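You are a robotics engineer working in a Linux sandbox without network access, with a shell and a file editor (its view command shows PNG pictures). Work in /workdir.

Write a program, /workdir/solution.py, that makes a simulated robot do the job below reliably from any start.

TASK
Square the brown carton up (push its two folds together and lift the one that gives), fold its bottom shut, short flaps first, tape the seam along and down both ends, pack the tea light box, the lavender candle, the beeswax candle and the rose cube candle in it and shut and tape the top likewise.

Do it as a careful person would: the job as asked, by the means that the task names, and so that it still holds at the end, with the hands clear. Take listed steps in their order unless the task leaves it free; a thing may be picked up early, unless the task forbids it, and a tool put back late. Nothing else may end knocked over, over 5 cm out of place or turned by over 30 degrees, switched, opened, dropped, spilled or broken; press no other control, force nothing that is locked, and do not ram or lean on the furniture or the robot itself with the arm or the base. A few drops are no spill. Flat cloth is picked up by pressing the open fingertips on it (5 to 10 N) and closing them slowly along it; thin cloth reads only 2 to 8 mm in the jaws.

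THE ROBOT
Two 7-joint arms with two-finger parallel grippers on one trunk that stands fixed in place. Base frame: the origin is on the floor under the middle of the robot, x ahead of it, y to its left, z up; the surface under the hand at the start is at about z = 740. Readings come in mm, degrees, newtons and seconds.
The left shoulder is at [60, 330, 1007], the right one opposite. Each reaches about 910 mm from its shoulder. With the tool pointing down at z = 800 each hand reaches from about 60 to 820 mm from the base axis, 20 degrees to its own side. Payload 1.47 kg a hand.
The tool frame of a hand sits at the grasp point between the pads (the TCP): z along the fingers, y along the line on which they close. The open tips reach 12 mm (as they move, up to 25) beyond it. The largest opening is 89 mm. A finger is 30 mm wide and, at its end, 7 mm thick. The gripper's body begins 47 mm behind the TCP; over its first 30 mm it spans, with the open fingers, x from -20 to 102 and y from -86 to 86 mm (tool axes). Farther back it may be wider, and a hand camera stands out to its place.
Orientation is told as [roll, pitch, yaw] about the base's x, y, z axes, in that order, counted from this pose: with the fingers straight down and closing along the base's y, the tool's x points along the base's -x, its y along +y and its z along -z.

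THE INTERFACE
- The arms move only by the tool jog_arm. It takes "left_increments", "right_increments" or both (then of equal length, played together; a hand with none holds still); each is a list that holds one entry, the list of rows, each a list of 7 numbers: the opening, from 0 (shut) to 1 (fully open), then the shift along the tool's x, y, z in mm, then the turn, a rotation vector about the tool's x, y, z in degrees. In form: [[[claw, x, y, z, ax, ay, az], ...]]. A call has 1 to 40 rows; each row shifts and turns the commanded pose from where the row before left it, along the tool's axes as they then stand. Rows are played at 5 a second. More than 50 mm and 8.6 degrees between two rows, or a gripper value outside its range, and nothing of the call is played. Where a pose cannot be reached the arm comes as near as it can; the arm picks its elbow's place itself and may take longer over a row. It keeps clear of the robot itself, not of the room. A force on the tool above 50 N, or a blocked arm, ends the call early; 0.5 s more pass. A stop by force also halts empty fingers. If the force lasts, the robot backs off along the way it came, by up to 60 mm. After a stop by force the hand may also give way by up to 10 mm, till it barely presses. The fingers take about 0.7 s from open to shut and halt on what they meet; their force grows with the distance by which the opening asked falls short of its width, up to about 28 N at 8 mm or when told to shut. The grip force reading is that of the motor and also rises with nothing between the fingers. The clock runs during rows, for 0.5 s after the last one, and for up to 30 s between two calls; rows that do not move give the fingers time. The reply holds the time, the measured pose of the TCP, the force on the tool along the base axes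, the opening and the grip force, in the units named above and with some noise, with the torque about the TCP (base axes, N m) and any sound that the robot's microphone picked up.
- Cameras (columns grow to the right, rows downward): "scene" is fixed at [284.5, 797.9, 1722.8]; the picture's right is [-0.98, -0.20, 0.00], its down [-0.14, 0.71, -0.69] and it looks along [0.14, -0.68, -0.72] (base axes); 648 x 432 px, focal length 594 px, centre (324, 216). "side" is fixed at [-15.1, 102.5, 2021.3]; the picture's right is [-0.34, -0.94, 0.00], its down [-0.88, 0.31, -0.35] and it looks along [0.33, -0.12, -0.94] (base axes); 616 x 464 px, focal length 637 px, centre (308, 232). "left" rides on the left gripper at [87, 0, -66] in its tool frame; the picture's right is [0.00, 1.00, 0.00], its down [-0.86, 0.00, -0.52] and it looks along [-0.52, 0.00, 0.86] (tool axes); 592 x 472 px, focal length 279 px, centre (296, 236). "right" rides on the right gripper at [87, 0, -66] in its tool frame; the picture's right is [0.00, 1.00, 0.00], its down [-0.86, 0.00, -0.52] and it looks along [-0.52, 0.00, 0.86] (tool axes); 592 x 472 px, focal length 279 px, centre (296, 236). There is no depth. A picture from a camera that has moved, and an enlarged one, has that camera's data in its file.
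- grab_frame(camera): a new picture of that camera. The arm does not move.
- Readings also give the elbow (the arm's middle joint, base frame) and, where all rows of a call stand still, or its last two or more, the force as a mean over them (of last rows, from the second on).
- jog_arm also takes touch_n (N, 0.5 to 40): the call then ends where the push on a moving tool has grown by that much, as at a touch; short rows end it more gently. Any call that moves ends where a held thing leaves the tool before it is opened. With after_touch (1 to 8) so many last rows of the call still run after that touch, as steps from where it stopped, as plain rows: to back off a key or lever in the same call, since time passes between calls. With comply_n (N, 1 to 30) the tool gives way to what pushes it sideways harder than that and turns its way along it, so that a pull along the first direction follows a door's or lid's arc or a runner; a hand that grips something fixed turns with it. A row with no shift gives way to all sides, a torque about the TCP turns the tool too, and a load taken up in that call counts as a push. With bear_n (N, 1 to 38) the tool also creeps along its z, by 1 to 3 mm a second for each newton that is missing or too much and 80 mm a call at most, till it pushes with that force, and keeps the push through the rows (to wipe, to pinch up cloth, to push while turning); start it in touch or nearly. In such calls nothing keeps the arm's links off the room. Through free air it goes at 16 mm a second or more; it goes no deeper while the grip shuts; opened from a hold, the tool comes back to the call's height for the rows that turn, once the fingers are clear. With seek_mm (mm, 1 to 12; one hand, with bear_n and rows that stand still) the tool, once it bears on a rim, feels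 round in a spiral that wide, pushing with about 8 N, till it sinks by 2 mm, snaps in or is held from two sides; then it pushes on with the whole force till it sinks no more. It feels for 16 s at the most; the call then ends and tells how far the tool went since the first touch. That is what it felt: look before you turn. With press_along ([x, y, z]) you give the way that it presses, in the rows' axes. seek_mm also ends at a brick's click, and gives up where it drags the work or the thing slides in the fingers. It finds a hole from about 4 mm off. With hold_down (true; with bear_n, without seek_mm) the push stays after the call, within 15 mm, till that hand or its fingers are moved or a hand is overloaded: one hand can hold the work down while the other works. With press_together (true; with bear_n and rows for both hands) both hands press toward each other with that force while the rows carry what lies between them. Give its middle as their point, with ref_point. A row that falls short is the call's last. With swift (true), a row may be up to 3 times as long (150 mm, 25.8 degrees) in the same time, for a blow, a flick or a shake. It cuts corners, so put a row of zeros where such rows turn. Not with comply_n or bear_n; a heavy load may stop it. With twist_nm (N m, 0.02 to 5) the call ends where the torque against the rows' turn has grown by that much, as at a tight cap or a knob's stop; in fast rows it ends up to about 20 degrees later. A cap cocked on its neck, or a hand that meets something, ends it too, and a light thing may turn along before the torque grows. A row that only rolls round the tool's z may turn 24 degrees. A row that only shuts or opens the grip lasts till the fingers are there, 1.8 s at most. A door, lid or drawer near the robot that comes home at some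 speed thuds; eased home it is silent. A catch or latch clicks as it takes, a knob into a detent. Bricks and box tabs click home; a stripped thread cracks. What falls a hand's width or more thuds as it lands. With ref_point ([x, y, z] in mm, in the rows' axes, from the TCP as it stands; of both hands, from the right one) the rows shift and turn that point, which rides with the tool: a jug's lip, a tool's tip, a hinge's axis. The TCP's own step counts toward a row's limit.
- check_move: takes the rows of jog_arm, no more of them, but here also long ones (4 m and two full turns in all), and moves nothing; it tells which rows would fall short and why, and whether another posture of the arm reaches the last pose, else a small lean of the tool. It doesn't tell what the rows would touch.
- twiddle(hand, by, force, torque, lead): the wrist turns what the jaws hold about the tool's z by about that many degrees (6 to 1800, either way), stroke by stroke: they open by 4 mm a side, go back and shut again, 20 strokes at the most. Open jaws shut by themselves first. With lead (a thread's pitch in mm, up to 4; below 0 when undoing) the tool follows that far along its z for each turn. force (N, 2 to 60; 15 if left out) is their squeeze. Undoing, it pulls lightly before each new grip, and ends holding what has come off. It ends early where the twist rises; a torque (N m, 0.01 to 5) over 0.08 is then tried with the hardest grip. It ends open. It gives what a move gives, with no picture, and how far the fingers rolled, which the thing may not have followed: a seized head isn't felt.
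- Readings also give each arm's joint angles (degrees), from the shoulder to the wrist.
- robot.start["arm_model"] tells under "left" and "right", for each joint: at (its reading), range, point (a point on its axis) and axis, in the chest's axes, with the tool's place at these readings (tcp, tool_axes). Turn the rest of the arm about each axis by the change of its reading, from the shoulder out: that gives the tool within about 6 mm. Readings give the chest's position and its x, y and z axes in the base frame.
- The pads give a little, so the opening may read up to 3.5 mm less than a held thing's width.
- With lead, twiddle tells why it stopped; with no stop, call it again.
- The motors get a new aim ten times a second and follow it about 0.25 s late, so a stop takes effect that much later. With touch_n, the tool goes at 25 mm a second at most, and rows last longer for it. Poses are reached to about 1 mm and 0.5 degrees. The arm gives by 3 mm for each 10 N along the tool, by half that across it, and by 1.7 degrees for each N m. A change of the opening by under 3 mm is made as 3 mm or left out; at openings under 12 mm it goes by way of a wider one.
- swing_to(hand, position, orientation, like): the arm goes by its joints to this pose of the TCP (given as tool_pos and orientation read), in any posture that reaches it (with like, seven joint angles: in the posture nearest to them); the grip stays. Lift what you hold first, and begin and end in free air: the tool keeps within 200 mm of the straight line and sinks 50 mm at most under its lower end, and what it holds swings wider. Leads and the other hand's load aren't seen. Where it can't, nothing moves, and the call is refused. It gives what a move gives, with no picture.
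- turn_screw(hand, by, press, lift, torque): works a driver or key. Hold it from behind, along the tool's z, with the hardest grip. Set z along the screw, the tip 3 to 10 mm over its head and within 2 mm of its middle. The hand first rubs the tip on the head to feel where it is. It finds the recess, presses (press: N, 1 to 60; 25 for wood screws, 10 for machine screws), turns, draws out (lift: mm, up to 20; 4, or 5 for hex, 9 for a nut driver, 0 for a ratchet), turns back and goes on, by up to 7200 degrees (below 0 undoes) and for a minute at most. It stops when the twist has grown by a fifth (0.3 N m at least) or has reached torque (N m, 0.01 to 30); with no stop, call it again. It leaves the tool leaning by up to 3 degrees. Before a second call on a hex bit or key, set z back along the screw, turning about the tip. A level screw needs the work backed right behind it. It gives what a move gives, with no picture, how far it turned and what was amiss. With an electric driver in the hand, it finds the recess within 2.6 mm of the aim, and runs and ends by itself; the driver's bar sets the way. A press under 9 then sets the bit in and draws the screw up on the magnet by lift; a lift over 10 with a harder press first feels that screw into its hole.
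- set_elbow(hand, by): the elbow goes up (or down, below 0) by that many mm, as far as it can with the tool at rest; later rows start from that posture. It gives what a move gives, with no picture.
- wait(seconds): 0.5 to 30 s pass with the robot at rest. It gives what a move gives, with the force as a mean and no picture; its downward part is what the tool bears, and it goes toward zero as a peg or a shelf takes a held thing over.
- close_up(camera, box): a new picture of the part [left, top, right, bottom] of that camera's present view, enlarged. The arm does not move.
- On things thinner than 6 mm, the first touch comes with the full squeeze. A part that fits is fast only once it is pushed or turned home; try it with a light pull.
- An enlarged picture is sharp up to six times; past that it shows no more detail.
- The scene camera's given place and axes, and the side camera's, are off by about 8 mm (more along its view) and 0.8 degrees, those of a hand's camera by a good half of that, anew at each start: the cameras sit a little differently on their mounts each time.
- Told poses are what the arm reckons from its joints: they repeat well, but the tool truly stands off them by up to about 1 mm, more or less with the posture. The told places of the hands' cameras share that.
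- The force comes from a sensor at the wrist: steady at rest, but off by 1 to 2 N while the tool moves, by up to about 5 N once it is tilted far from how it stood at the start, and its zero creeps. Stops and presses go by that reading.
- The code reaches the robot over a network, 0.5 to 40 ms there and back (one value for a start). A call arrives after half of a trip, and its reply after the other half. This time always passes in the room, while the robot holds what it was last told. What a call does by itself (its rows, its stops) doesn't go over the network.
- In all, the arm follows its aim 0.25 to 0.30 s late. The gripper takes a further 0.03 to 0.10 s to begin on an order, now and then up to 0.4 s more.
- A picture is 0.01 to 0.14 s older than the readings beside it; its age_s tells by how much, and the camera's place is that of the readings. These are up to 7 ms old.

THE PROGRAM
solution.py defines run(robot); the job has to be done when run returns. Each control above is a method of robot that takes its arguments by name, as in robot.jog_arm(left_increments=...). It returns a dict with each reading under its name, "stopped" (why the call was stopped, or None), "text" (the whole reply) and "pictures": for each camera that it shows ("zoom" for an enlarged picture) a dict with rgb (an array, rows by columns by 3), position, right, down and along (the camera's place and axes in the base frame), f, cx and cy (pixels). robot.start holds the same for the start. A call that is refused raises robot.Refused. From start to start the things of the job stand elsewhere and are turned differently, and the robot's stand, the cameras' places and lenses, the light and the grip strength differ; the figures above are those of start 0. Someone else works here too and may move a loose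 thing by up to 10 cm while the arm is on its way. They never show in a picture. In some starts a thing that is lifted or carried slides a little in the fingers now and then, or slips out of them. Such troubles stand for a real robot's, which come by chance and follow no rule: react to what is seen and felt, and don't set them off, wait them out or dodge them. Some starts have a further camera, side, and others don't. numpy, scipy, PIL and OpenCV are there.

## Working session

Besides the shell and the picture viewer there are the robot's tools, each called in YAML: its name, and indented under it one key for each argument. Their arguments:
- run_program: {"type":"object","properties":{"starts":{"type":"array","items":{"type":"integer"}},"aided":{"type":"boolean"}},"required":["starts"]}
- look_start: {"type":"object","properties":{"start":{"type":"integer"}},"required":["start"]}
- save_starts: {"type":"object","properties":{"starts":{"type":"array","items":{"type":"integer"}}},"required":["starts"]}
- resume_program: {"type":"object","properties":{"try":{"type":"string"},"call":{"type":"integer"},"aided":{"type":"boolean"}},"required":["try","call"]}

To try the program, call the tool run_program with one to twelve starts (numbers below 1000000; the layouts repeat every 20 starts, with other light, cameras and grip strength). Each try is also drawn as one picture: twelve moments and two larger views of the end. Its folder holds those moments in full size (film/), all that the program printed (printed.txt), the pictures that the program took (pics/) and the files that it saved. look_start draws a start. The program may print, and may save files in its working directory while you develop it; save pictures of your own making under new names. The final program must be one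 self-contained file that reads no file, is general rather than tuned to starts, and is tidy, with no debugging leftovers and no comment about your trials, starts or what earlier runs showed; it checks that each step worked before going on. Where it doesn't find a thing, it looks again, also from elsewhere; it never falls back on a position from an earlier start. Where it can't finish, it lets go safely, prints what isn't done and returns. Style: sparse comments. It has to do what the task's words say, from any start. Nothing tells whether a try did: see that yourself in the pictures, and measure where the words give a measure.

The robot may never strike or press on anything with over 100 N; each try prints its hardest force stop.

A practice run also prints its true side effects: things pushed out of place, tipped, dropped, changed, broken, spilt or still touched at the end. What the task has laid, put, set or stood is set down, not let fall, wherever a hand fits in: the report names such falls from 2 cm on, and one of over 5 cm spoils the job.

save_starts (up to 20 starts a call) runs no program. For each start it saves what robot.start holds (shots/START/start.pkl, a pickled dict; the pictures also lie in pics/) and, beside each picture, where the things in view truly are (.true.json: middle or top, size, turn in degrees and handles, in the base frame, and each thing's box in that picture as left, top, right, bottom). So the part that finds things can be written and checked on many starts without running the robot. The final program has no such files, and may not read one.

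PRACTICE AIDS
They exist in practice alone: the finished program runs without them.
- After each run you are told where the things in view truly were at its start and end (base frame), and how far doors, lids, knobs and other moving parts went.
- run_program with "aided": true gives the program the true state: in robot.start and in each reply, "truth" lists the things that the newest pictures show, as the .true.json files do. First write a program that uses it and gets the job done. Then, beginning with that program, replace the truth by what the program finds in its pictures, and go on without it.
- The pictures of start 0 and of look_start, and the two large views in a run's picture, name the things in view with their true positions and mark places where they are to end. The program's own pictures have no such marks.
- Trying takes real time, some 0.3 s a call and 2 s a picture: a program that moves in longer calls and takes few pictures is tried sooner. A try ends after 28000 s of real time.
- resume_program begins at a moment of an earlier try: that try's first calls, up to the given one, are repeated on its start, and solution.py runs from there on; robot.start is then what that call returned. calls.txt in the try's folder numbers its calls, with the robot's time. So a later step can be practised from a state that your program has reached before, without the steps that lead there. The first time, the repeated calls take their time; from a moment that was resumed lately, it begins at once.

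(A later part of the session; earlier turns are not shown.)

run_program:
  starts: [52,54,57,59,40,41,43,45,46,47,49,71]
  aided: true

```text
start 52: the program ran to its end; ended at 1066 s after 544 calls; force stops 0; side effects: none; picture: runs/056_start52/film.png
truly, at the start (base frame, mm): brown carton middle [423.0, -54.0, 742.0], turned -72.0 degrees; tea light box middle [394.0, 127.0, 758.0], turned -94.0 degrees; brown carton inside top [380.0, -68.0, 808.0], turned -72.0 degrees; lavender candle middle [264.0, 124.0, 760.0], turned -158.0 degrees; beeswax candle middle [597.0, 126.0, 757.0], turned -44.0 degrees; rose cube candle middle [610.0, -4.0, 758.0], turned 154.0 degrees; brown carton back bottom flap middle [384.0, -204.0, 750.0], turned to 0.0 degrees (shut 90.0, open 0.0); brown carton back wall middle [463.0, -177.0, 750.0], turned to 178.0 degrees (shut 90.0, open 0.0); brown carton back top flap middle [543.0, -151.0, 750.0], turned to 0.0 degrees (shut 90.0, open 0.0); brown carton left top flap middle [489.0, 0.0, 748.0], turned to 0.0 degrees (shut 90.0, open 0.0); brown carton front bottom flap middle [343.0, -80.0, 742.0], turned to 0.0 degrees (shut 90.0, open 0.0); brown carton left bottom flap middle [337.0, -51.0, 748.0], turned to 0.0 degrees (shut 90.0, open 0.0); brown carton left wall middle [413.0, -25.0, 748.0], turned to 2.0 degrees (shut 90.0, open 0.0); brown carton front top flap middle [502.0, -28.0, 742.0], turned to 0.0 degrees (shut 90.0, open 0.0); red tape gun middle [511.0, -390.0, 769.0], turned -2.0 degrees
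truly, at the end (base frame, mm): brown carton middle [550.0, -101.0, 792.0], turned -71.0 degrees; tea light box middle [519.0, -188.0, 765.0], turned -160.0 degrees; brown carton inside top [487.0, -123.0, 748.0], turned -71.0 degrees; lavender candle middle [515.0, -111.0, 763.0], turned 162.0 degrees; beeswax candle middle [459.0, -137.0, 761.0], turned -25.0 degrees; rose cube candle middle [447.0, -72.0, 765.0], turned -162.0 degrees; brown carton right top flap middle [508.0, -185.0, 839.0], turned to 90.3 degrees (shut 90.0, open 0.0); brown carton right wall middle [519.0, -216.0, 792.0], turned to 88.6 degrees (shut 90.0, open 0.0); brown carton back top flap middle [456.0, -137.0, 843.0], turned to 90.4 degrees (shut 90.0, open 0.0); red tape gun middle [510.0, -389.0, 769.0], turned -3.0 degrees; brown carton front top flap middle [518.0, -112.0, 843.0], turned to 90.4 degrees (shut 90.0, open 0.0); brown carton back wall middle [425.0, -148.0, 792.0], turned to 91.4 degrees (shut 90.0, open 0.0); brown carton left top flap middle [467.0, -65.0, 839.0], turned to 90.4 degrees (shut 90.0, open 0.0); brown carton back bottom flap middle [456.0, -137.0, 742.0], turned to 90.0 degrees (shut 90.0, open 0.0); brown carton front bottom flap middle [518.0, -112.0, 742.0], turned to 90.0 degrees (shut 90.0, open 0.0); brown wax sponge middle [518.0, -561.0, 747.0], turned 0.0 degrees
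truly, parts that move: brown carton back bottom flap turns from 90 (shut) to 0 (open) degrees: 0 at the start, 0 to 90.4 on the way, 90 at the end; brown carton back wall turns from 90 (shut) to 0 (open) degrees: 178 at the start, 47.1 to 178 on the way, 91.4 at the end; brown carton back top flap turns from 90 (shut) to 0 (open) degrees: 0 at the start, -132.8 to 90.4 on the way, 90.4 at the end; brown carton left top flap turns from 90 (shut) to 0 (open) degrees: 0 at the start, -0.2 to 146.5 on the way, 90.4 at the end; brown carton front bottom flap turns from 90 (shut) to 0 (open) degrees: 0 at the start, 0 to 90.5 on the way, 90 at the end; brown carton left bottom flap turns from 90 (shut) to 0 (open) degrees: 0 at the start, 0 to 151.5 on the way, 89.7 at the end; brown carton left wall turns from 90 (shut) to 0 (open) degrees: 2 at the start, 2 to 132.9 on the way, 88.6 at the end; brown carton front top flap turns from 90 (shut) to 0 (open) degrees: 0 at the start, -123.4 to 90.4 on the way, 90.4 at the end

start 54: the program ran to its end; ended at 1225 s after 647 calls; force stops 0; side effects: none; picture: runs/056_start54/film.png
truly, at the start (base frame, mm): brown carton middle [373.0, -116.0, 742.0], turned -88.0 degrees; tea light box middle [550.0, -125.0, 758.0], turned 152.0 degrees; brown carton inside top [328.0, -117.0, 808.0], turned -88.0 degrees; lavender candle middle [325.0, 79.0, 760.0], turned 134.0 degrees; beeswax candle middle [483.0, 58.0, 757.0], turned -147.0 degrees; rose cube candle middle [550.0, -20.0, 758.0], turned 177.0 degrees; brown carton back wall middle [378.0, -245.0, 750.0], turned to 178.0 degrees (shut 90.0, open 0.0); brown carton back top flap middle [462.0, -242.0, 750.0], turned to 0.0 degrees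 (shut 90.0, open 0.0); brown carton left top flap middle [451.0, -82.0, 748.0], turned to 0.0 degrees (shut 90.0, open 0.0); brown carton back bottom flap middle [294.0, -249.0, 750.0], turned to 0.0 degrees (shut 90.0, open 0.0); brown carton left wall middle [371.0, -86.0, 748.0], turned to 2.0 degrees (shut 90.0, open 0.0); brown carton front top flap middle [456.0, -112.0, 742.0], turned to 0.0 degrees (shut 90.0, open 0.0); brown carton front bottom flap middle [289.0, -119.0, 742.0], turned to 0.0 degrees (shut 90.0, open 0.0); brown carton left bottom flap middle [292.0, -89.0, 748.0], turned to 0.0 degrees (shut 90.0, open 0.0); red tape gun middle [426.0, -456.0, 769.0], turned 0.0 degrees; carton leaflet middle [742.0, -231.0, 873.0], turned -81.0 degrees
truly, at the end (base frame, mm): brown carton middle [530.0, -151.0, 792.0], turned -70.0 degrees; lavender candle middle [496.0, -161.0, 763.0], turned 153.0 degrees; beeswax candle middle [443.0, -187.0, 761.0], turned -128.0 degrees; rose cube candle middle [428.0, -123.0, 765.0], turned -161.0 degrees; brown carton right top flap middle [489.0, -234.0, 839.0], turned to 90.2 degrees (shut 90.0, open 0.0); brown carton back top flap middle [436.0, -186.0, 843.0], turned to 90.3 degrees (shut 90.0, open 0.0); brown carton right wall middle [500.0, -265.0, 793.0], turned to 89.4 degrees (shut 90.0, open 0.0); brown carton front top flap middle [499.0, -162.0, 843.0], turned to 90.4 degrees (shut 90.0, open 0.0); brown carton back wall middle [405.0, -197.0, 793.0], turned to 90.6 degrees (shut 90.0, open 0.0); brown carton left top flap middle [447.0, -114.0, 839.0], turned to 90.2 degrees (shut 90.0, open 0.0); red tape gun middle [426.0, -456.0, 769.0], turned 0.0 degrees; brown carton back bottom flap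 middle [436.0, -186.0, 742.0], turned to 89.9 degrees (shut 90.0, open 0.0); brown carton front bottom flap middle [499.0, -162.0, 742.0], turned to 89.9 degrees (shut 90.0, open 0.0); brown carton left wall middle [435.0, -83.0, 793.0], turned to 89.4 degrees (shut 90.0, open 0.0); carton leaflet middle [742.0, -231.0, 873.0], turned -81.0 degrees; brown carton left bottom flap middle [446.0, -114.0, 746.0], turned to 89.6 degrees (shut 90.0, open 0.0)
truly, parts that move: brown carton back wall turns from 90 (shut) to 0 (open) degrees: 178 at the start, 47.3 to 178 on the way, 90.6 at the end; brown carton back top flap turns from 90 (shut) to 0 (open) degrees: 0 at the start, -134 to 90.4 on the way, 90.3 at the end; brown carton left top flap turns from 90 (shut) to 0 (open) degrees: 0 at the start, -0.3 to 146.7 on the way, 90.2 at the end; brown carton back bottom flap turns from 90 (shut) to 0 (open) degrees: 0 at the start, 0 to 90.4 on the way, 89.9 at the end; brown carton left wall turns from 90 (shut) to 0 (open) degrees: 2 at the start, 2 to 132.7 on the way, 89.4 at the end; brown carton front top flap turns from 90 (shut) to 0 (open) degrees: 0 at the start, -122.8 to 90.4 on the way, 90.4 at the end; brown carton front bottom flap turns from 90 (shut) to 0 (open) degrees: 0 at the start, 0 to 90.4 on the way, 89.9 at the end; brown carton left bottom flap turns from 90 (shut) to 0 (open) degrees: 0 at the start, 0 to 149.2 on the way, 89.6 at the end

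start 57: the program ran to its end; ended at 210 s after 125 calls; force stops 0; side effects: none; picture: runs/056_start57/film.png
truly, at the start (base frame, mm): brown carton middle [385.0, 28.0, 742.0], turned -102.0 degrees; tea light box middle [573.0, -32.0, 758.0], turned 152.0 degrees; brown carton inside top [341.0, 38.0, 808.0], turned -102.0 degrees; lavender candle middle [260.0, 151.0, 760.0], turned 150.0 degrees; beeswax candle middle [258.0, 250.0, 757.0], turned -64.0 degrees; rose cube candle middle [572.0, 156.0, 758.0], turned -141.0 degrees; brown carton back top flap middle [439.0, -116.0, 750.0], turned to 0.0 degrees (shut 90.0, open 0.0); brown carton right top flap middle [429.0, -145.0, 744.0], turned to -0.0 degrees (shut 90.0, open 0.0); brown carton front top flap middle [467.0, 11.0, 742.0], turned to 0.0 degrees (shut 90.0, open 0.0); brown carton back wall middle [357.0, -99.0, 750.0], turned to 178.0 degrees (shut 90.0, open 0.0); brown carton left top flap middle [469.0, 41.0, 748.0], turned to 0.0 degrees (shut 90.0, open 0.0); brown carton right wall middle [351.0, -128.0, 744.0], turned to 2.0 degrees (shut 90.0, open 0.0); brown carton left wall middle [391.0, 58.0, 748.0], turned to 2.0 degrees (shut 90.0, open 0.0); brown carton back bottom flap middle [275.0, -81.0, 750.0], turned to 0.0 degrees (shut 90.0, open 0.0); brown carton right bottom flap middle [273.0, -111.0, 744.0], turned to -0.0 degrees (shut 90.0, open 0.0); brown carton front bottom flap middle [303.0, 46.0, 742.0], turned to 0.0 degrees (shut 90.0, open 0.0)
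truly, at the end (base frame, mm): tea light box middle [573.0, -32.0, 758.0], turned 152.0 degrees; brown carton inside top [341.0, 38.0, 808.0], turned -102.0 degrees; lavender candle middle [260.0, 151.0, 760.0], turned 150.0 degrees; beeswax candle middle [258.0, 250.0, 757.0], turned -64.0 degrees; rose cube candle middle [572.0, 156.0, 758.0], turned -141.0 degrees; red tape gun middle [388.0, -297.0, 769.0], turned -7.0 degrees; brown wax sponge middle [468.0, -461.0, 747.0], turned 0.0 degrees; brown carton right top flap middle [429.0, -145.0, 744.0], turned to -0.0 degrees (shut 90.0, open 0.0); yellow wax sponge middle [310.0, -461.0, 747.0], turned 0.0 degrees; brown carton back top flap middle [439.0, -116.0, 750.0], turned to 0.0 degrees (shut 90.0, open 0.0); brown carton right wall middle [351.0, -128.0, 744.0], turned to 2.0 degrees (shut 90.0, open 0.0); brown carton back wall middle [357.0, -99.0, 750.0], turned to 178.0 degrees (shut 90.0, open 0.0); wax strawberry middle [540.0, -599.0, 763.0], turned -90.0 degrees; wax cream layer middle [310.0, -541.0, 745.0], turned 0.0 degrees; brown carton left wall middle [391.0, 58.0, 748.0], turned to 2.0 degrees (shut 90.0, open 0.0); brown carton left top flap middle [469.0, 41.0, 748.0], turned to 0.0 degrees (shut 90.0, open 0.0)
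truly, parts that move: brown carton back top flap turns from 90 (shut) to 0 (open) degrees: 0 at the start, 0 to 0 on the way, 0 at the end; brown carton right top flap turns from 90 (shut) to 0 (open) degrees: -0 at the start, -0 to -0 on the way, -0 at the end; brown carton front top flap turns from 90 (shut) to 0 (open) degrees: 0 at the start, 0 to 0 on the way, 0 at the end; brown carton back wall turns from 90 (shut) to 0 (open) degrees: 178 at the start, 178 to 178 on the way, 178 at the end; brown carton left top flap turns from 90 (shut) to 0 (open) degrees: 0 at the start, 0 to 0 on the way, 0 at the end; brown carton right wall turns from 90 (shut) to 0 (open) degrees: 2 at the start, 2 to 2 on the way, 2 at the end; brown carton left wall turns from 90 (shut) to 0 (open) degrees: 2 at the start, 2 to 2 on the way, 2 at the end; brown carton back bottom flap turns from 90 (shut) to 0 (open) degrees: 0 at the start, 0 to 0 on the way, 0 at the end
GAVE UP square the carton up

start 59: the program ran to its end; ended at 1255 s after 657 calls; force stops 0; side effects: none; picture: runs/056_start59/film.png
truly, at the start (base frame, mm): brown carton middle [365.0, -32.0, 742.0], turned -95.0 degrees; tea light box middle [575.0, 173.0, 758.0], turned -15.0 degrees; brown carton inside top [320.0, -28.0, 808.0], turned -95.0 degrees; lavender candle middle [340.0, 121.0, 760.0], turned -101.0 degrees; beeswax candle middle [451.0, 120.0, 757.0], turned 93.0 degrees; rose cube candle middle [538.0, -102.0, 758.0], turned -143.0 degrees; brown carton back top flap middle [437.0, -169.0, 750.0], turned to 0.0 degrees (shut 90.0, open 0.0); brown carton back wall middle [353.0, -162.0, 750.0], turned to 178.0 degrees (shut 90.0, open 0.0); brown carton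 front top flap middle [448.0, -40.0, 742.0], turned to 0.0 degrees (shut 90.0, open 0.0); brown carton left top flap middle [447.0, -10.0, 748.0], turned to 0.0 degrees (shut 90.0, open 0.0); brown carton back bottom flap middle [270.0, -154.0, 750.0], turned to 0.0 degrees (shut 90.0, open 0.0); brown carton left wall middle [367.0, -3.0, 748.0], turned to 2.0 degrees (shut 90.0, open 0.0); red tape gun middle [444.0, -384.0, 769.0], turned -4.0 degrees; brown carton front bottom flap middle [281.0, -25.0, 742.0], turned to 0.0 degrees (shut 90.0, open 0.0); brown carton left bottom flap middle [288.0, 5.0, 748.0], turned to 0.0 degrees (shut 90.0, open 0.0); carton leaflet middle [790.0, -131.0, 873.0], turned -93.0 degrees
truly, at the end (base frame, mm): brown carton middle [540.0, -91.0, 792.0], turned -71.0 degrees; tea light box middle [505.0, -173.0, 765.0], turned 19.0 degrees; brown carton inside top [477.0, -114.0, 748.0], turned -71.0 degrees; lavender candle middle [501.0, -100.0, 765.0], turned -117.0 degrees; beeswax candle middle [448.0, -128.0, 761.0], turned 113.0 degrees; rose cube candle middle [436.0, -61.0, 765.0], turned -162.0 degrees; brown carton right top flap middle [497.0, -175.0, 839.0], turned to 90.2 degrees (shut 90.0, open 0.0); red tape gun middle [443.0, -385.0, 769.0], turned -4.0 degrees; brown carton right wall middle [509.0, -206.0, 792.0], turned to 88.7 degrees (shut 90.0, open 0.0); brown carton back top flap middle [446.0, -127.0, 843.0], turned to 90.4 degrees (shut 90.0, open 0.0); brown carton front top flap middle [508.0, -102.0, 843.0], turned to 90.4 degrees (shut 90.0, open 0.0); brown carton back wall middle [414.0, -138.0, 792.0], turned to 91.3 degrees (shut 90.0, open 0.0); brown carton left top flap middle [456.0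, -55.0, 839.0], turned to 90.3 degrees (shut 90.0, open 0.0); brown wax sponge middle [518.0, -511.0, 747.0], turned 0.0 degrees; brown carton back bottom flap middle [446.0, -127.0, 742.0], turned to 90.0 degrees (shut 90.0, open 0.0); yellow wax sponge middle [360.0, -511.0, 747.0], turned 0.0 degrees
truly, parts that move: brown carton back top flap turns from 90 (shut) to 0 (open) degrees: 0 at the start, -133.2 to 90.4 on the way, 90.4 at the end; brown carton back wall turns from 90 (shut) to 0 (open) degrees: 178 at the start, 46.2 to 178 on the way, 91.3 at the end; brown carton front top flap turns from 90 (shut) to 0 (open) degrees: 0 at the start, -123 to 90.4 on the way, 90.4 at the end; brown carton left top flap turns from 90 (shut) to 0 (open) degrees: 0 at the start, -0.4 to 146.5 on the way, 90.3 at the end; brown carton back bottom flap turns from 90 (shut) to 0 (open) degrees: 0 at the start, 0 to 90.4 on the way, 90 at the end; brown carton left wall turns from 90 (shut) to 0 (open) degrees: 2 at the start, 2 to 133.8 on the way, 88.7 at the end; brown carton front bottom flap turns from 90 (shut) to 0 (open) degrees: 0 at the start, 0 to 90.4 on the way, 90 at the end; brown carton left bottom flap turns from 90 (shut) to 0 (open) degrees: 0 at the start, 0 to 148.7 on the way, 89.6 at the end

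start 40: the program ran to its end; ended at 1151 s after 598 calls; force stops 0; side effects: none; picture: runs/056_start40/film.png
truly, at the start (base frame, mm): brown carton middle [312.0, -43.0, 742.0], turned -71.0 degrees; tea light box middle [384.0, 156.0, 758.0], turned 3.0 degrees; brown carton inside top [270.0, -57.0, 808.0], turned -71.0 degrees; lavender candle middle [266.0, 120.0, 760.0], turned -69.0 degrees; beeswax candle middle [494.0, 144.0, 757.0], turned -33.0 degrees; rose cube candle middle [551.0, 45.0, 758.0], turned -173.0 degrees; brown carton back top flap middle [434.0, -137.0, 750.0], turned to 0.0 degrees (shut 90.0, open 0.0); brown carton back wall middle [355.0, -165.0, 750.0], turned to 178.0 degrees (shut 90.0, open 0.0); brown carton front top flap middle [391.0, -15.0, 742.0], turned to 0.0 degrees (shut 90.0, open 0.0); red tape gun middle [429.0, -337.0, 769.0], turned 9.0 degrees; brown carton left top flap middle [378.0, 12.0, 748.0], turned to 0.0 degrees (shut 90.0, open 0.0); brown carton back bottom flap middle [276.0, -193.0, 750.0], turned to 0.0 degrees (shut 90.0, open 0.0); brown carton left wall middle [302.0, -14.0, 748.0], turned to 2.0 degrees (shut 90.0, open 0.0); brown carton front bottom flap middle [233.0, -70.0, 742.0], turned to 0.0 degrees (shut 90.0, open 0.0); brown carton left bottom flap middle [227.0, -41.0, 748.0], turned to 0.0 degrees (shut 90.0, open 0.0); carton leaflet middle [772.0, -50.0, 873.0], turned -90.0 degrees
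truly, at the end (base frame, mm): brown carton middle [529.0, -103.0, 792.0], turned -70.0 degrees; tea light box middle [453.0, -58.0, 765.0], turned 20.0 degrees; brown carton inside top [467.0, -125.0, 748.0], turned -70.0 degrees; lavender candle middle [496.0, -123.0, 765.0], turned -139.0 degrees; beeswax candle middle [440.0, -134.0, 761.0], turned -14.0 degrees; rose cube candle middle [468.0, -194.0, 765.0], turned -160.0 degrees; brown carton right top flap middle [488.0, -187.0, 839.0], turned to 90.3 degrees (shut 90.0, open 0.0); red tape gun middle [428.0, -337.0, 769.0], turned 10.0 degrees; brown carton right wall middle [499.0, -218.0, 792.0], turned to 88.6 degrees (shut 90.0, open 0.0); brown carton back top flap middle [436.0, -139.0, 843.0], turned to 90.4 degrees (shut 90.0, open 0.0); brown carton front top flap middle [498.0, -114.0, 843.0], turned to 90.4 degrees (shut 90.0, open 0.0); brown carton back wall middle [404.0, -150.0, 792.0], turned to 91.4 degrees (shut 90.0, open 0.0); brown carton left top flap middle [446.0, -66.0, 839.0], turned to 90.4 degrees (shut 90.0, open 0.0); brown wax sponge middle [468.0, -511.0, 747.0], turned 0.0 degrees; brown carton back bottom flap middle [436.0, -139.0, 742.0], turned to 90.0 degrees (shut 90.0, open 0.0); brown carton front bottom flap middle [498.0, -114.0, 742.0], turned to 90.0 degrees (shut 90.0, open 0.0)
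truly, parts that move: brown carton back top flap turns from 90 (shut) to 0 (open) degrees: 0 at the start, -133.3 to 90.4 on the way, 90.4 at the end; brown carton back wall turns from 90 (shut) to 0 (open) degrees: 178 at the start, 46.6 to 178 on the way, 91.4 at the end; brown carton front top flap turns from 90 (shut) to 0 (open) degrees: 0 at the start, -122.1 to 90.4 on the way, 90.4 at the end; brown carton left top flap turns from 90 (shut) to 0 (open) degrees: 0 at the start, 0 to 146.7 on the way, 90.4 at the end; brown carton back bottom flap turns from 90 (shut) to 0 (open) degrees: 0 at the start, 0 to 90.4 on the way, 90 at the end; brown carton left wall turns from 90 (shut) to 0 (open) degrees: 2 at the start, 2 to 133.4 on the way, 88.6 at the end; brown carton front bottom flap turns from 90 (shut) to 0 (open) degrees: 0 at the start, 0 to 90.4 on the way, 90 at the end; brown carton left bottom flap turns from 90 (shut) to 0 (open) degrees: 0 at the start, 0 to 149.9 on the way, 89.6 at the end

start 41: the program ran to its end; ended at 1217 s after 635 calls; force stops 0; side effects: none; picture: runs/056_start41/film.png
truly, at the start (base frame, mm): brown carton middle [350.0, -180.0, 742.0], turned -72.0 degrees; tea light box middle [424.0, 60.0, 758.0], turned 86.0 degrees; brown carton inside top [308.0, -195.0, 808.0], turned -72.0 degrees; lavender candle middle [321.0, 58.0, 760.0], turned 32.0 degrees; beeswax candle middle [540.0, 35.0, 757.0], turned -78.0 degrees; rose cube candle middle [517.0, -103.0, 758.0], turned -167.0 degrees; red tape gun middle [425.0, -461.0, 769.0], turned 2.0 degrees; brown carton back top flap middle [471.0, -277.0, 750.0], turned to 0.0 degrees (shut 90.0, open 0.0); brown carton back wall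 middle [391.0, -304.0, 750.0], turned to 178.0 degrees (shut 90.0, open 0.0); carton leaflet middle [733.0, -282.0, 873.0], turned -90.0 degrees; brown carton left top flap middle [416.0, -127.0, 748.0], turned to 0.0 degrees (shut 90.0, open 0.0); brown carton front top flap middle [430.0, -154.0, 742.0], turned to 0.0 degrees (shut 90.0, open 0.0); brown carton back bottom flap middle [312.0, -330.0, 750.0], turned to 0.0 degrees (shut 90.0, open 0.0); brown carton left wall middle [341.0, -152.0, 748.0], turned to 2.0 degrees (shut 90.0, open 0.0); brown wax sponge middle [468.0, -611.0, 747.0], turned 0.0 degrees; brown carton left bottom flap middle [265.0, -177.0, 748.0], turned to 0.0 degrees (shut 90.0, open 0.0)
truly, at the end (base frame, mm): brown carton middle [527.0, -80.0, 792.0], turned -70.0 degrees; tea light box middle [497.0, -165.0, 765.0], turned 21.0 degrees; brown carton inside top [465.0, -103.0, 748.0], turned -70.0 degrees; lavender candle middle [494.0, -90.0, 763.0], turned 50.0 degrees; beeswax candle middle [439.0, -118.0, 761.0], turned -59.0 degrees; rose cube candle middle [426.0, -52.0, 765.0], turned -70.0 degrees; brown carton right top flap middle [486.0, -164.0, 838.0], turned to 91.6 degrees (shut 90.0, open 0.0); brown carton right wall middle [498.0, -195.0, 792.0], turned to 89.0 degrees (shut 90.0, open 0.0); brown carton back top flap middle [434.0, -116.0, 843.0], turned to 90.5 degrees (shut 90.0, open 0.0); red tape gun middle [425.0, -462.0, 769.0], turned 2.0 degrees; brown carton front top flap middle [496.0, -91.0, 843.0], turned to 90.4 degrees (shut 90.0, open 0.0); brown carton back wall middle [402.0, -127.0, 792.0], turned to 91.0 degrees (shut 90.0, open 0.0); carton leaflet middle [733.0, -282.0, 873.0], turned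 -90.0 degrees; brown carton left top flap middle [444.0, -44.0, 838.0], turned to 91.3 degrees (shut 90.0, open 0.0); brown carton back bottom flap middle [434.0, -116.0, 742.0], turned to 90.0 degrees (shut 90.0, open 0.0); brown carton front bottom flap middle [496.0, -91.0, 742.0], turned to 90.0 degrees (shut 90.0, open 0.0)
truly, parts that move: brown carton back top flap turns from 90 (shut) to 0 (open) degrees: 0 at the start, -133 to 90.5 on the way, 90.5 at the end; brown carton back wall turns from 90 (shut) to 0 (open) degrees: 178 at the start, 47.2 to 178 on the way, 91 at the end; brown carton left top flap turns from 90 (shut) to 0 (open) degrees: 0 at the start, -0.2 to 146.5 on the way, 91.3 at the end; brown carton front top flap turns from 90 (shut) to 0 (open) degrees: 0 at the start, -122.1 to 90.4 on the way, 90.4 at the end; brown carton back bottom flap turns from 90 (shut) to 0 (open) degrees: 0 at the start, 0 to 90.4 on the way, 90 at the end; brown carton left wall turns from 90 (shut) to 0 (open) degrees: 2 at the start, 2 to 132.8 on the way, 89 at the end; brown carton left bottom flap turns from 90 (shut) to 0 (open) degrees: 0 at the start, 0 to 150.4 on the way, 89.7 at the end; brown carton front bottom flap turns from 90 (shut) to 0 (open) degrees: 0 at the start, 0 to 90.5 on the way, 90 at the end

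start 43: the program ran to its end; ended at 1234 s after 658 calls; force stops 0; side effects: none; picture: runs/056_start43/film.png
truly, at the start (base frame, mm): brown carton middle [444.0, -131.0, 742.0], turned -125.0 degrees; tea light box middle [454.0, 71.0, 758.0], turned -90.0 degrees; brown carton inside top [408.0, -105.0, 808.0], turned -125.0 degrees; lavender candle middle [244.0, 84.0, 760.0], turned -95.0 degrees; beeswax candle middle [578.0, 112.0, 757.0], turned 141.0 degrees; rose cube candle middle [561.0, 22.0, 758.0], turned 129.0 degrees; brown carton back wall middle [368.0, -237.0, 750.0], turned to 178.0 degrees (shut 90.0, open 0.0); brown carton back top flap middle [437.0, -286.0, 750.0], turned to 0.0 degrees (shut 90.0, open 0.0); brown carton left wall middle [461.0, -107.0, 748.0], turned to 2.0 degrees (shut 90.0, open 0.0); brown carton right wall middle [351.0, -262.0, 744.0], turned to 2.0 degrees (shut 90.0, open 0.0); brown carton front top flap middle [512.0, -180.0, 742.0], turned to 0.0 degrees (shut 90.0, open 0.0); brown carton back bottom flap middle [300.0, -188.0, 750.0], turned to 0.0 degrees (shut 90.0, open 0.0); brown carton left top flap middle [526.0, -153.0, 748.0], turned to 0.0 degrees (shut 90.0, open 0.0); brown carton right top flap middle [416.0, -308.0, 744.0], turned to -0.0 degrees (shut 90.0, open 0.0); brown carton front bottom flap middle [376.0, -83.0, 742.0], turned to 0.0 degrees (shut 90.0, open 0.0); brown carton left bottom flap middle [396.0, -60.0, 748.0], turned to 0.0 degrees (shut 90.0, open 0.0)
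truly, at the end (base frame, mm): brown carton middle [529.0, -103.0, 792.0], turned -70.0 degrees; tea light box middle [451.0, -60.0, 765.0], turned 20.0 degrees; brown carton inside top [466.0, -125.0, 748.0], turned -70.0 degrees; lavender candle middle [497.0, -121.0, 765.0], turned -105.0 degrees; beeswax candle middle [438.0, -134.0, 761.0], turned 160.0 degrees; rose cube candle middle [467.0, -195.0, 765.0], turned 106.0 degrees; brown carton right top flap middle [487.0, -186.0, 839.0], turned to 90.2 degrees (shut 90.0, open 0.0); brown carton right wall middle [499.0, -217.0, 792.0], turned to 88.8 degrees (shut 90.0, open 0.0); red tape gun middle [449.0, -394.0, 769.0], turned -1.0 degrees; brown carton back top flap middle [435.0, -139.0, 843.0], turned to 90.4 degrees (shut 90.0, open 0.0); brown carton front top flap middle [498.0, -114.0, 843.0], turned to 90.4 degrees (shut 90.0, open 0.0); brown carton back wall middle [404.0, -150.0, 792.0], turned to 91.2 degrees (shut 90.0, open 0.0); brown carton left top flap middle [445.0, -66.0, 839.0], turned to 90.2 degrees (shut 90.0, open 0.0); brown carton back bottom flap middle [435.0, -139.0, 742.0], turned to 90.0 degrees (shut 90.0, open 0.0); brown carton front bottom flap middle [498.0, -114.0, 742.0], turned to 90.0 degrees (shut 90.0, open 0.0); brown wax sponge middle [468.0, -561.0, 747.0], turned 0.0 degrees
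truly, parts that move: brown carton back wall turns from 90 (shut) to 0 (open) degrees: 178 at the start, 47.6 to 178 on the way, 91.2 at the end; brown carton back top flap turns from 90 (shut) to 0 (open) degrees: 0 at the start, -133.3 to 90.4 on the way, 90.4 at the end; brown carton left wall turns from 90 (shut) to 0 (open) degrees: 2 at the start, 2 to 132.4 on the way, 88.8 at the end; brown carton right wall turns from 90 (shut) to 0 (open) degrees: 2 at the start, 2 to 132.4 on the way, 88.8 at the end; brown carton front top flap turns from 90 (shut) to 0 (open) degrees: 0 at the start, -122.7 to 90.4 on the way, 90.4 at the end; brown carton back bottom flap turns from 90 (shut) to 0 (open) degrees: 0 at the start, 0 to 90.4 on the way, 90 at the end; brown carton left top flap turns from 90 (shut) to 0 (open) degrees: 0 at the start, 0 to 146.6 on the way, 90.2 at the end; brown carton right top flap turns from 90 (shut) to 0 (open) degrees: -0 at the start, -0 to 146.5 on the way, 90.2 at the end

start 45: the program ran to its end; ended at 1114 s after 570 calls; force stops 0; side effects: none; picture: runs/056_start45/film.png
truly, at the start (base frame, mm): brown carton middle [517.0, -190.0, 742.0], turned -94.0 degrees; tea light box middle [487.0, -12.0, 758.0], turned -153.0 degrees; brown carton inside top [472.0, -187.0, 808.0], turned -94.0 degrees; lavender candle middle [374.0, 1.0, 760.0], turned 62.0 degrees; beeswax candle middle [594.0, -8.0, 757.0], turned -69.0 degrees; rose cube candle middle [702.0, -23.0, 758.0], turned 12.0 degrees; brown carton back wall middle [508.0, -319.0, 750.0], turned to 178.0 degrees (shut 90.0, open 0.0); brown carton back bottom flap middle [424.0, -313.0, 750.0], turned to 0.0 degrees (shut 90.0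, open 0.0); brown carton back top flap middle [591.0, -325.0, 750.0], turned to 0.0 degrees (shut 90.0, open 0.0); brown carton left wall middle [519.0, -160.0, 748.0], turned to 2.0 degrees (shut 90.0, open 0.0); brown carton front bottom flap middle [433.0, -184.0, 742.0], turned to 0.0 degrees (shut 90.0, open 0.0); brown carton front top flap middle [600.0, -195.0, 742.0], turned to 0.0 degrees (shut 90.0, open 0.0); brown carton left bottom flap middle [439.0, -154.0, 748.0], turned to 0.0 degrees (shut 90.0, open 0.0); brown carton left top flap middle [598.0, -165.0, 748.0], turned to 0.0 degrees (shut 90.0, open 0.0); red tape gun middle [477.0, -537.0, 769.0], turned -4.0 degrees; carton leaflet middle [844.0, -304.0, 873.0], turned -99.0 degrees
truly, at the end (base frame, mm): brown carton middle [551.0, -103.0, 792.0], turned -70.0 degrees; tea light box middle [473.0, -60.0, 765.0], turned -160.0 degrees; brown carton inside top [488.0, -125.0, 748.0], turned -70.0 degrees; lavender candle middle [518.0, -121.0, 765.0], turned 84.0 degrees; beeswax candle middle [462.0, -133.0, 761.0], turned 105.0 degrees; rose cube candle middle [489.0, -193.0, 765.0], turned 20.0 degrees; brown carton right top flap middle [509.0, -186.0, 839.0], turned to 91.0 degrees (shut 90.0, open 0.0); brown carton right wall middle [520.0, -217.0, 792.0], turned to 89.5 degrees (shut 90.0, open 0.0); brown carton back top flap middle [456.0, -137.0, 843.0], turned to 90.4 degrees (shut 90.0, open 0.0); brown carton front top flap middle [519.0, -114.0, 843.0], turned to 90.4 degrees (shut 90.0, open 0.0); brown carton back wall middle [425.0, -148.0, 792.0], turned to 90.5 degrees (shut 90.0, open 0.0); brown carton left top flap middle [467.0, -66.0, 839.0], turned to 90.9 degrees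 (shut 90.0, open 0.0); red tape gun middle [477.0, -536.0, 769.0], turned -5.0 degrees; brown carton back bottom flap middle [456.0, -137.0, 742.0], turned to 90.0 degrees (shut 90.0, open 0.0); brown carton front bottom flap middle [519.0, -114.0, 742.0], turned to 90.0 degrees (shut 90.0, open 0.0); brown carton left wall middle [455.0, -34.0, 792.0], turned to 89.5 degrees (shut 90.0, open 0.0)
truly, parts that move: brown carton back wall turns from 90 (shut) to 0 (open) degrees: 178 at the start, 45.6 to 178 on the way, 90.5 at the end; brown carton back bottom flap turns from 90 (shut) to 0 (open) degrees: 0 at the start, 0 to 90.5 on the way, 90 at the end; brown carton back top flap turns from 90 (shut) to 0 (open) degrees: 0 at the start, -132.5 to 90.5 on the way, 90.4 at the end; brown carton left wall turns from 90 (shut) to 0 (open) degrees: 2 at the start, 2 to 134.4 on the way, 89.5 at the end; brown carton front bottom flap turns from 90 (shut) to 0 (open) degrees: 0 at the start, 0 to 90.5 on the way, 90 at the end; brown carton front top flap turns from 90 (shut) to 0 (open) degrees: 0 at the start, -122.7 to 90.4 on the way, 90.4 at the end; brown carton left bottom flap turns from 90 (shut) to 0 (open) degrees: 0 at the start, 0 to 149.7 on the way, 89.7 at the end; brown carton left top flap turns from 90 (shut) to 0 (open) degrees: 0 at the start, 0 to 146.6 on the way, 90.9 at the end

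start 46: the program ran to its end; ended at 1140 s after 584 calls; force stops 0; side effects: none; picture: runs/056_start46/film.png
truly, at the start (base frame, mm): brown carton middle [330.0, -114.0, 742.0], turned -85.0 degrees; tea light box middle [443.0, 47.0, 758.0], turned -167.0 degrees; brown carton inside top [285.0, -118.0, 808.0], turned -85.0 degrees; lavender candle middle [270.0, 39.0, 760.0], turned 175.0 degrees; beeswax candle middle [555.0, 98.0, 757.0], turned 172.0 degrees; rose cube candle middle [506.0, -78.0, 758.0], turned 165.0 degrees; brown carton back top flap middle [424.0, -237.0, 750.0], turned to 0.0 degrees (shut 90.0, open 0.0); brown carton back wall middle [340.0, -243.0, 750.0], turned to 178.0 degrees (shut 90.0, open 0.0); room door lever middle [813.0, 362.0, 1021.0], turned to -0.0 degrees (shut 0.0, open 40.0); brown carton front top flap middle [413.0, -107.0, 742.0], turned to 0.0 degrees (shut 90.0, open 0.0); brown carton left top flap middle [407.0, -78.0, 748.0], turned to 0.0 degrees (shut 90.0, open 0.0); brown carton left wall middle [327.0, -84.0, 748.0], turned to 2.0 degrees (shut 90.0, open 0.0); brown carton back bottom flap middle [256.0, -250.0, 750.0], turned to 0.0 degrees (shut 90.0, open 0.0); brown carton front bottom flap middle [246.0, -121.0, 742.0], turned to 0.0 degrees (shut 90.0, open 0.0); brown carton left bottom flap middle [247.0, -90.0, 748.0], turned to 0.0 degrees (shut 90.0, open 0.0); red tape gun middle [404.0, -475.0, 769.0], turned 0.0 degrees
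truly, at the end (base frame, mm): brown carton middle [527.0, -131.0, 792.0], turned -70.0 degrees; tea light box middle [449.0, -89.0, 765.0], turned -160.0 degrees; brown carton inside top [465.0, -154.0, 748.0], turned -70.0 degrees; lavender candle middle [495.0, -150.0, 765.0], turned 166.0 degrees; beeswax candle middle [436.0, -164.0, 761.0], turned -169.0 degrees; rose cube candle middle [466.0, -222.0, 765.0], turned -160.0 degrees; brown carton right top flap middle [486.0, -216.0, 839.0], turned to 90.1 degrees (shut 90.0, open 0.0); brown carton back top flap middle [434.0, -169.0, 843.0], turned to 90.3 degrees (shut 90.0, open 0.0); brown carton right wall middle [498.0, -247.0, 792.0], turned to 88.1 degrees (shut 90.0, open 0.0); brown carton front top flap middle [496.0, -142.0, 843.0], turned to 90.4 degrees (shut 90.0, open 0.0); brown carton back wall middle [403.0, -180.0, 792.0], turned to 91.9 degrees (shut 90.0, open 0.0); red tape gun middle [402.0, -475.0, 769.0], turned 0.0 degrees; brown carton left top flap middle [445.0, -95.0, 839.0], turned to 90.0 degrees (shut 90.0, open 0.0); brown carton back bottom flap middle [434.0, -169.0, 742.0], turned to 90.0 degrees (shut 90.0, open 0.0); room door lever middle [813.0, 362.0, 1021.0], turned to -0.0 degrees (shut 0.0, open 40.0); brown carton front bottom flap middle [496.0, -142.0, 742.0], turned to 90.0 degrees (shut 90.0, open 0.0)
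truly, parts that move: brown carton back top flap turns from 90 (shut) to 0 (open) degrees: 0 at the start, -133.1 to 90.4 on the way, 90.3 at the end; brown carton back wall turns from 90 (shut) to 0 (open) degrees: 178 at the start, 47 to 178 on the way, 91.9 at the end; room door lever turns from 0 (shut) to 40 (open) degrees: -0 at the start, -0 to -0 on the way, -0 at the end; brown carton front top flap turns from 90 (shut) to 0 (open) degrees: 0 at the start, -123 to 90.4 on the way, 90.4 at the end; brown carton left top flap turns from 90 (shut) to 0 (open) degrees: 0 at the start, 0 to 146.5 on the way, 90 at the end; brown carton left wall turns from 90 (shut) to 0 (open) degrees: 2 at the start, 2 to 133 on the way, 88.1 at the end; brown carton back bottom flap turns from 90 (shut) to 0 (open) degrees: 0 at the start, 0 to 90.4 on the way, 90 at the end; brown carton front bottom flap turns from 90 (shut) to 0 (open) degrees: 0 at the start, 0 to 90.4 on the way, 90 at the end

start 47: the program ran to its end; ended at 1203 s after 646 calls; force stops 0; side effects: none; picture: runs/056_start47/film.png
truly, at the start (base frame, mm): brown carton middle [519.0, -118.0, 742.0], turned -94.0 degrees; tea light box middle [626.0, 74.0, 758.0], turned 121.0 degrees; brown carton inside top [475.0, -115.0, 808.0], turned -94.0 degrees; lavender candle middle [454.0, 106.0, 760.0], turned -95.0 degrees; beeswax candle middle [763.0, 72.0, 757.0], turned -5.0 degrees; rose cube candle middle [744.0, -42.0, 758.0], turned -69.0 degrees; brown carton back bottom flap middle [426.0, -241.0, 750.0], turned to 0.0 degrees (shut 90.0, open 0.0); brown carton right bottom flap middle [427.0, -271.0, 744.0], turned to -0.0 degrees (shut 90.0, open 0.0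); brown carton back wall middle [509.0, -248.0, 750.0], turned to 178.0 degrees (shut 90.0, open 0.0); brown carton right wall middle [507.0, -278.0, 744.0], turned to 2.0 degrees (shut 90.0, open 0.0); brown carton front bottom flap middle [436.0, -112.0, 742.0], turned to 0.0 degrees (shut 90.0, open 0.0); brown carton left bottom flap middle [442.0, -82.0, 748.0], turned to 0.0 degrees (shut 90.0, open 0.0); brown carton left wall middle [522.0, -88.0, 748.0], turned to 2.0 degrees (shut 90.0, open 0.0); brown carton back top flap middle [593.0, -254.0, 750.0], turned to 0.0 degrees (shut 90.0, open 0.0); brown carton right top flap middle [587.0, -284.0, 744.0], turned to -0.0 degrees (shut 90.0, open 0.0); brown carton front top flap middle [603.0, -125.0, 742.0], turned to 0.0 degrees (shut 90.0, open 0.0)
truly, at the end (base frame, mm): brown carton middle [548.0, -102.0, 792.0], turned -70.0 degrees; tea light box middle [471.0, -60.0, 765.0], turned -161.0 degrees; brown carton inside top [485.0, -125.0, 748.0], turned -70.0 degrees; lavender candle middle [517.0, -121.0, 765.0], turned -76.0 degrees; beeswax candle middle [458.0, -133.0, 761.0], turned 15.0 degrees; rose cube candle middle [489.0, -193.0, 765.0], turned -69.0 degrees; brown carton right top flap middle [507.0, -187.0, 839.0], turned to 90.1 degrees (shut 90.0, open 0.0); brown carton back top flap middle [455.0, -140.0, 843.0], turned to 90.4 degrees (shut 90.0, open 0.0); brown carton right wall middle [520.0, -218.0, 792.0], turned to 88.3 degrees (shut 90.0, open 0.0); brown carton front top flap middle [517.0, -113.0, 843.0], turned to 90.4 degrees (shut 90.0, open 0.0); brown carton back wall middle [424.0, -152.0, 792.0], turned to 91.7 degrees (shut 90.0, open 0.0); red tape gun middle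 [586.0, -441.0, 769.0], turned 1.0 degrees; brown carton left top flap middle [465.0, -67.0, 839.0], turned to 90.1 degrees (shut 90.0, open 0.0); brown carton back bottom flap middle [455.0, -140.0, 742.0], turned to 90.0 degrees (shut 90.0, open 0.0); brown carton front bottom flap middle [517.0, -113.0, 742.0], turned to 90.0 degrees (shut 90.0, open 0.0); yellow wax sponge middle [460.0, -561.0, 747.0], turned 0.0 degrees
truly, parts that move: brown carton back bottom flap turns from 90 (shut) to 0 (open) degrees: 0 at the start, 0 to 90.4 on the way, 90 at the end; brown carton right bottom flap turns from 90 (shut) to 0 (open) degrees: -0 at the start, -0 to 150.7 on the way, 89.7 at the end; brown carton back wall turns from 90 (shut) to 0 (open) degrees: 178 at the start, 47.4 to 178 on the way, 91.7 at the end; brown carton right wall turns from 90 (shut) to 0 (open) degrees: 2 at the start, 2 to 132.6 on the way, 88.3 at the end; brown carton front bottom flap turns from 90 (shut) to 0 (open) degrees: 0 at the start, 0 to 90.5 on the way, 90 at the end; brown carton left bottom flap turns from 90 (shut) to 0 (open) degrees: 0 at the start, 0 to 150 on the way, 89.7 at the end; brown carton left wall turns from 90 (shut) to 0 (open) degrees: 2 at the start, 2 to 132.6 on the way, 88.3 at the end; brown carton back top flap turns from 90 (shut) to 0 (open) degrees: 0 at the start, -133 to 90.4 on the way, 90.4 at the end

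start 49: the program ran to its end; ended at 1075 s after 544 calls; force stops 0; side effects: none; picture: runs/056_start49/film.png
truly, at the start (base frame, mm): brown carton middle [490.0, -67.0, 742.0], turned -82.0 degrees; tea light box middle [446.0, 109.0, 758.0], turned -87.0 degrees; brown carton inside top [446.0, -73.0, 808.0], turned -82.0 degrees; lavender candle middle [632.0, -34.0, 760.0], turned -123.0 degrees; beeswax candle middle [361.0, 113.0, 757.0], turned -91.0 degrees; rose cube candle middle [675.0, 54.0, 758.0], turned -171.0 degrees; brown carton back bottom flap middle [426.0, -207.0, 750.0], turned to 0.0 degrees (shut 90.0, open 0.0); brown carton back wall middle [509.0, -196.0, 750.0], turned to 178.0 degrees (shut 90.0, open 0.0); brown carton right bottom flap middle [434.0, -237.0, 744.0], turned to -0.0 degrees (shut 90.0, open 0.0); brown carton front bottom flap middle [408.0, -79.0, 742.0], turned to 0.0 degrees (shut 90.0, open 0.0); brown carton right wall middle [513.0, -226.0, 744.0], turned to 2.0 degrees (shut 90.0, open 0.0); brown carton left bottom flap middle [407.0, -48.0, 748.0], turned to 0.0 degrees (shut 90.0, open 0.0); brown carton left wall middle [486.0, -37.0, 748.0], turned to 2.0 degrees (shut 90.0, open 0.0); brown carton back top flap middle [592.0, -184.0, 750.0], turned to 0.0 degrees (shut 90.0, open 0.0); brown carton right top flap middle [592.0, -214.0, 744.0], turned to -0.0 degrees (shut 90.0, open 0.0); brown carton front top flap middle [573.0, -55.0, 742.0], turned to 0.0 degrees (shut 90.0, open 0.0)
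truly, at the end (base frame, mm): brown carton middle [529.0, -134.0, 792.0], turned -71.0 degrees; tea light box middle [452.0, -92.0, 765.0], turned -161.0 degrees; lavender candle middle [497.0, -154.0, 765.0], turned -102.0 degrees; beeswax candle middle [439.0, -166.0, 761.0], turned -71.0 degrees; rose cube candle middle [468.0, -226.0, 765.0], turned -159.0 degrees; brown carton right top flap middle [487.0, -217.0, 839.0], turned to 90.1 degrees (shut 90.0, open 0.0); brown carton back top flap middle [435.0, -169.0, 843.0], turned to 90.3 degrees (shut 90.0, open 0.0); brown carton right wall middle [498.0, -248.0, 792.0], turned to 89.1 degrees (shut 90.0, open 0.0); brown carton front top flap middle [498.0, -145.0, 843.0], turned to 90.4 degrees (shut 90.0, open 0.0); red tape gun middle [479.0, -436.0, 769.0], turned -6.0 degrees; brown carton back wall middle [403.0, -180.0, 792.0], turned to 90.9 degrees (shut 90.0, open 0.0); brown carton left top flap middle [446.0, -97.0, 839.0], turned to 90.1 degrees (shut 90.0, open 0.0); brown carton back bottom flap middle [435.0, -169.0, 742.0], turned to 90.0 degrees (shut 90.0, open 0.0); brown carton front bottom flap middle [498.0, -145.0, 742.0], turned to 90.0 degrees (shut 90.0, open 0.0); brown carton left wall middle [434.0, -65.0, 792.0], turned to 89.1 degrees (shut 90.0, open 0.0); brown carton left bottom flap middle [446.0, -97.0, 745.0], turned to 89.7 degrees (shut 90.0, open 0.0)
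truly, parts that move: brown carton back bottom flap turns from 90 (shut) to 0 (open) degrees: 0 at the start, 0 to 90.5 on the way, 90 at the end; brown carton back wall turns from 90 (shut) to 0 (open) degrees: 178 at the start, 47 to 178 on the way, 90.9 at the end; brown carton right bottom flap turns from 90 (shut) to 0 (open) degrees: -0 at the start, -0 to 150.1 on the way, 89.7 at the end; brown carton front bottom flap turns from 90 (shut) to 0 (open) degrees: 0 at the start, 0 to 90.5 on the way, 90 at the end; brown carton right wall turns from 90 (shut) to 0 (open) degrees: 2 at the start, 2 to 133 on the way, 89.1 at the end; brown carton left bottom flap turns from 90 (shut) to 0 (open) degrees: 0 at the start, 0 to 150.1 on the way, 89.7 at the end; brown carton left wall turns from 90 (shut) to 0 (open) degrees: 2 at the start, 2 to 133 on the way, 89.1 at the end; brown carton back top flap turns from 90 (shut) to 0 (open) degrees: 0 at the start, -131.5 to 90.4 on the way, 90.3 at the end

start 71: the program ran to its end; ended at 1272 s after 671 calls; force stops 0; side effects: none; picture: runs/056_start71/film.png
truly, at the start (base frame, mm): brown carton middle [498.0, -168.0, 742.0], turned -88.0 degrees; tea light box middle [550.0, 0.0, 758.0], turned 176.0 degrees; brown carton inside top [454.0, -169.0, 808.0], turned -88.0 degrees; lavender candle middle [381.0, 56.0, 760.0], turned 5.0 degrees; beeswax candle middle [626.0, 99.0, 757.0], turned 131.0 degrees; rose cube candle middle [492.0, 81.0, 758.0], turned -103.0 degrees; brown carton back bottom flap middle [418.0, -300.0, 750.0], turned to 0.0 degrees (shut 90.0, open 0.0); brown carton front bottom flap middle [415.0, -170.0, 742.0], turned to 0.0 degrees (shut 90.0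, open 0.0); brown carton back wall middle [502.0, -298.0, 750.0], turned to 178.0 degrees (shut 90.0, open 0.0); brown carton left bottom flap middle [418.0, -140.0, 748.0], turned to 0.0 degrees (shut 90.0, open 0.0); brown carton left wall middle [498.0, -138.0, 748.0], turned to 2.0 degrees (shut 90.0, open 0.0); brown carton back top flap middle [586.0, -295.0, 750.0], turned to 0.0 degrees (shut 90.0, open 0.0); brown carton front top flap middle [582.0, -165.0, 742.0], turned to 0.0 degrees (shut 90.0, open 0.0); brown carton left top flap middle [577.0, -135.0, 748.0], turned to 0.0 degrees (shut 90.0, open 0.0); red tape gun middle [525.0, -478.0, 769.0], turned -7.0 degrees
truly, at the end (base frame, mm): brown carton middle [550.0, -110.0, 792.0], turned -70.0 degrees; tea light box middle [471.0, -74.0, 765.0], turned -159.0 degrees; brown carton inside top [487.0, -134.0, 748.0], turned -70.0 degrees; lavender candle middle [518.0, -130.0, 765.0], turned 26.0 degrees; beeswax candle middle [459.0, -141.0, 761.0], turned 154.0 degrees; rose cube candle middle [487.0, -201.0, 765.0], turned -70.0 degrees; brown carton right top flap middle [509.0, -194.0, 839.0], turned to 90.2 degrees (shut 90.0, open 0.0); brown carton back top flap middle [456.0, -147.0, 843.0], turned to 90.4 degrees (shut 90.0, open 0.0); brown carton right wall middle [521.0, -225.0, 792.0], turned to 89.1 degrees (shut 90.0, open 0.0); brown carton front top flap middle [519.0, -122.0, 843.0], turned to 90.4 degrees (shut 90.0, open 0.0); brown carton back wall middle [425.0, -159.0, 792.0], turned to 90.9 degrees (shut 90.0, open 0.0); red tape gun middle [524.0, -478.0, 769.0], turned -8.0 degrees; brown carton left top flap middle [465.0, -75.0, 839.0], turned to 90.2 degrees (shut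 90.0, open 0.0); brown carton back bottom flap middle [456.0, -147.0, 742.0], turned to 90.0 degrees (shut 90.0, open 0.0); brown carton front bottom flap middle [519.0, -122.0, 742.0], turned to 90.0 degrees (shut 90.0, open 0.0); brown carton left wall middle [453.0, -44.0, 792.0], turned to 89.1 degrees (shut 90.0, open 0.0)
truly, parts that move: brown carton back bottom flap turns from 90 (shut) to 0 (open) degrees: 0 at the start, 0 to 90.4 on the way, 90 at the end; brown carton front bottom flap turns from 90 (shut) to 0 (open) degrees: 0 at the start, 0 to 90.4 on the way, 90 at the end; brown carton back wall turns from 90 (shut) to 0 (open) degrees: 178 at the start, 46.8 to 178 on the way, 90.9 at the end; brown carton left bottom flap turns from 90 (shut) to 0 (open) degrees: 0 at the start, 0 to 149.9 on the way, 89.6 at the end; brown carton left wall turns from 90 (shut) to 0 (open) degrees: 2 at the start, 2 to 133.2 on the way, 89.1 at the end; brown carton back top flap turns from 90 (shut) to 0 (open) degrees: 0 at the start, -127.1 to 90.4 on the way, 90.4 at the end; brown carton front top flap turns from 90 (shut) to 0 (open) degrees: 0 at the start, -125 to 90.4 on the way, 90.4 at the end; brown carton left top flap turns from 90 (shut) to 0 (open) degrees: 0 at the start, 0 to 146.7 on the way, 90.2 at the end
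```

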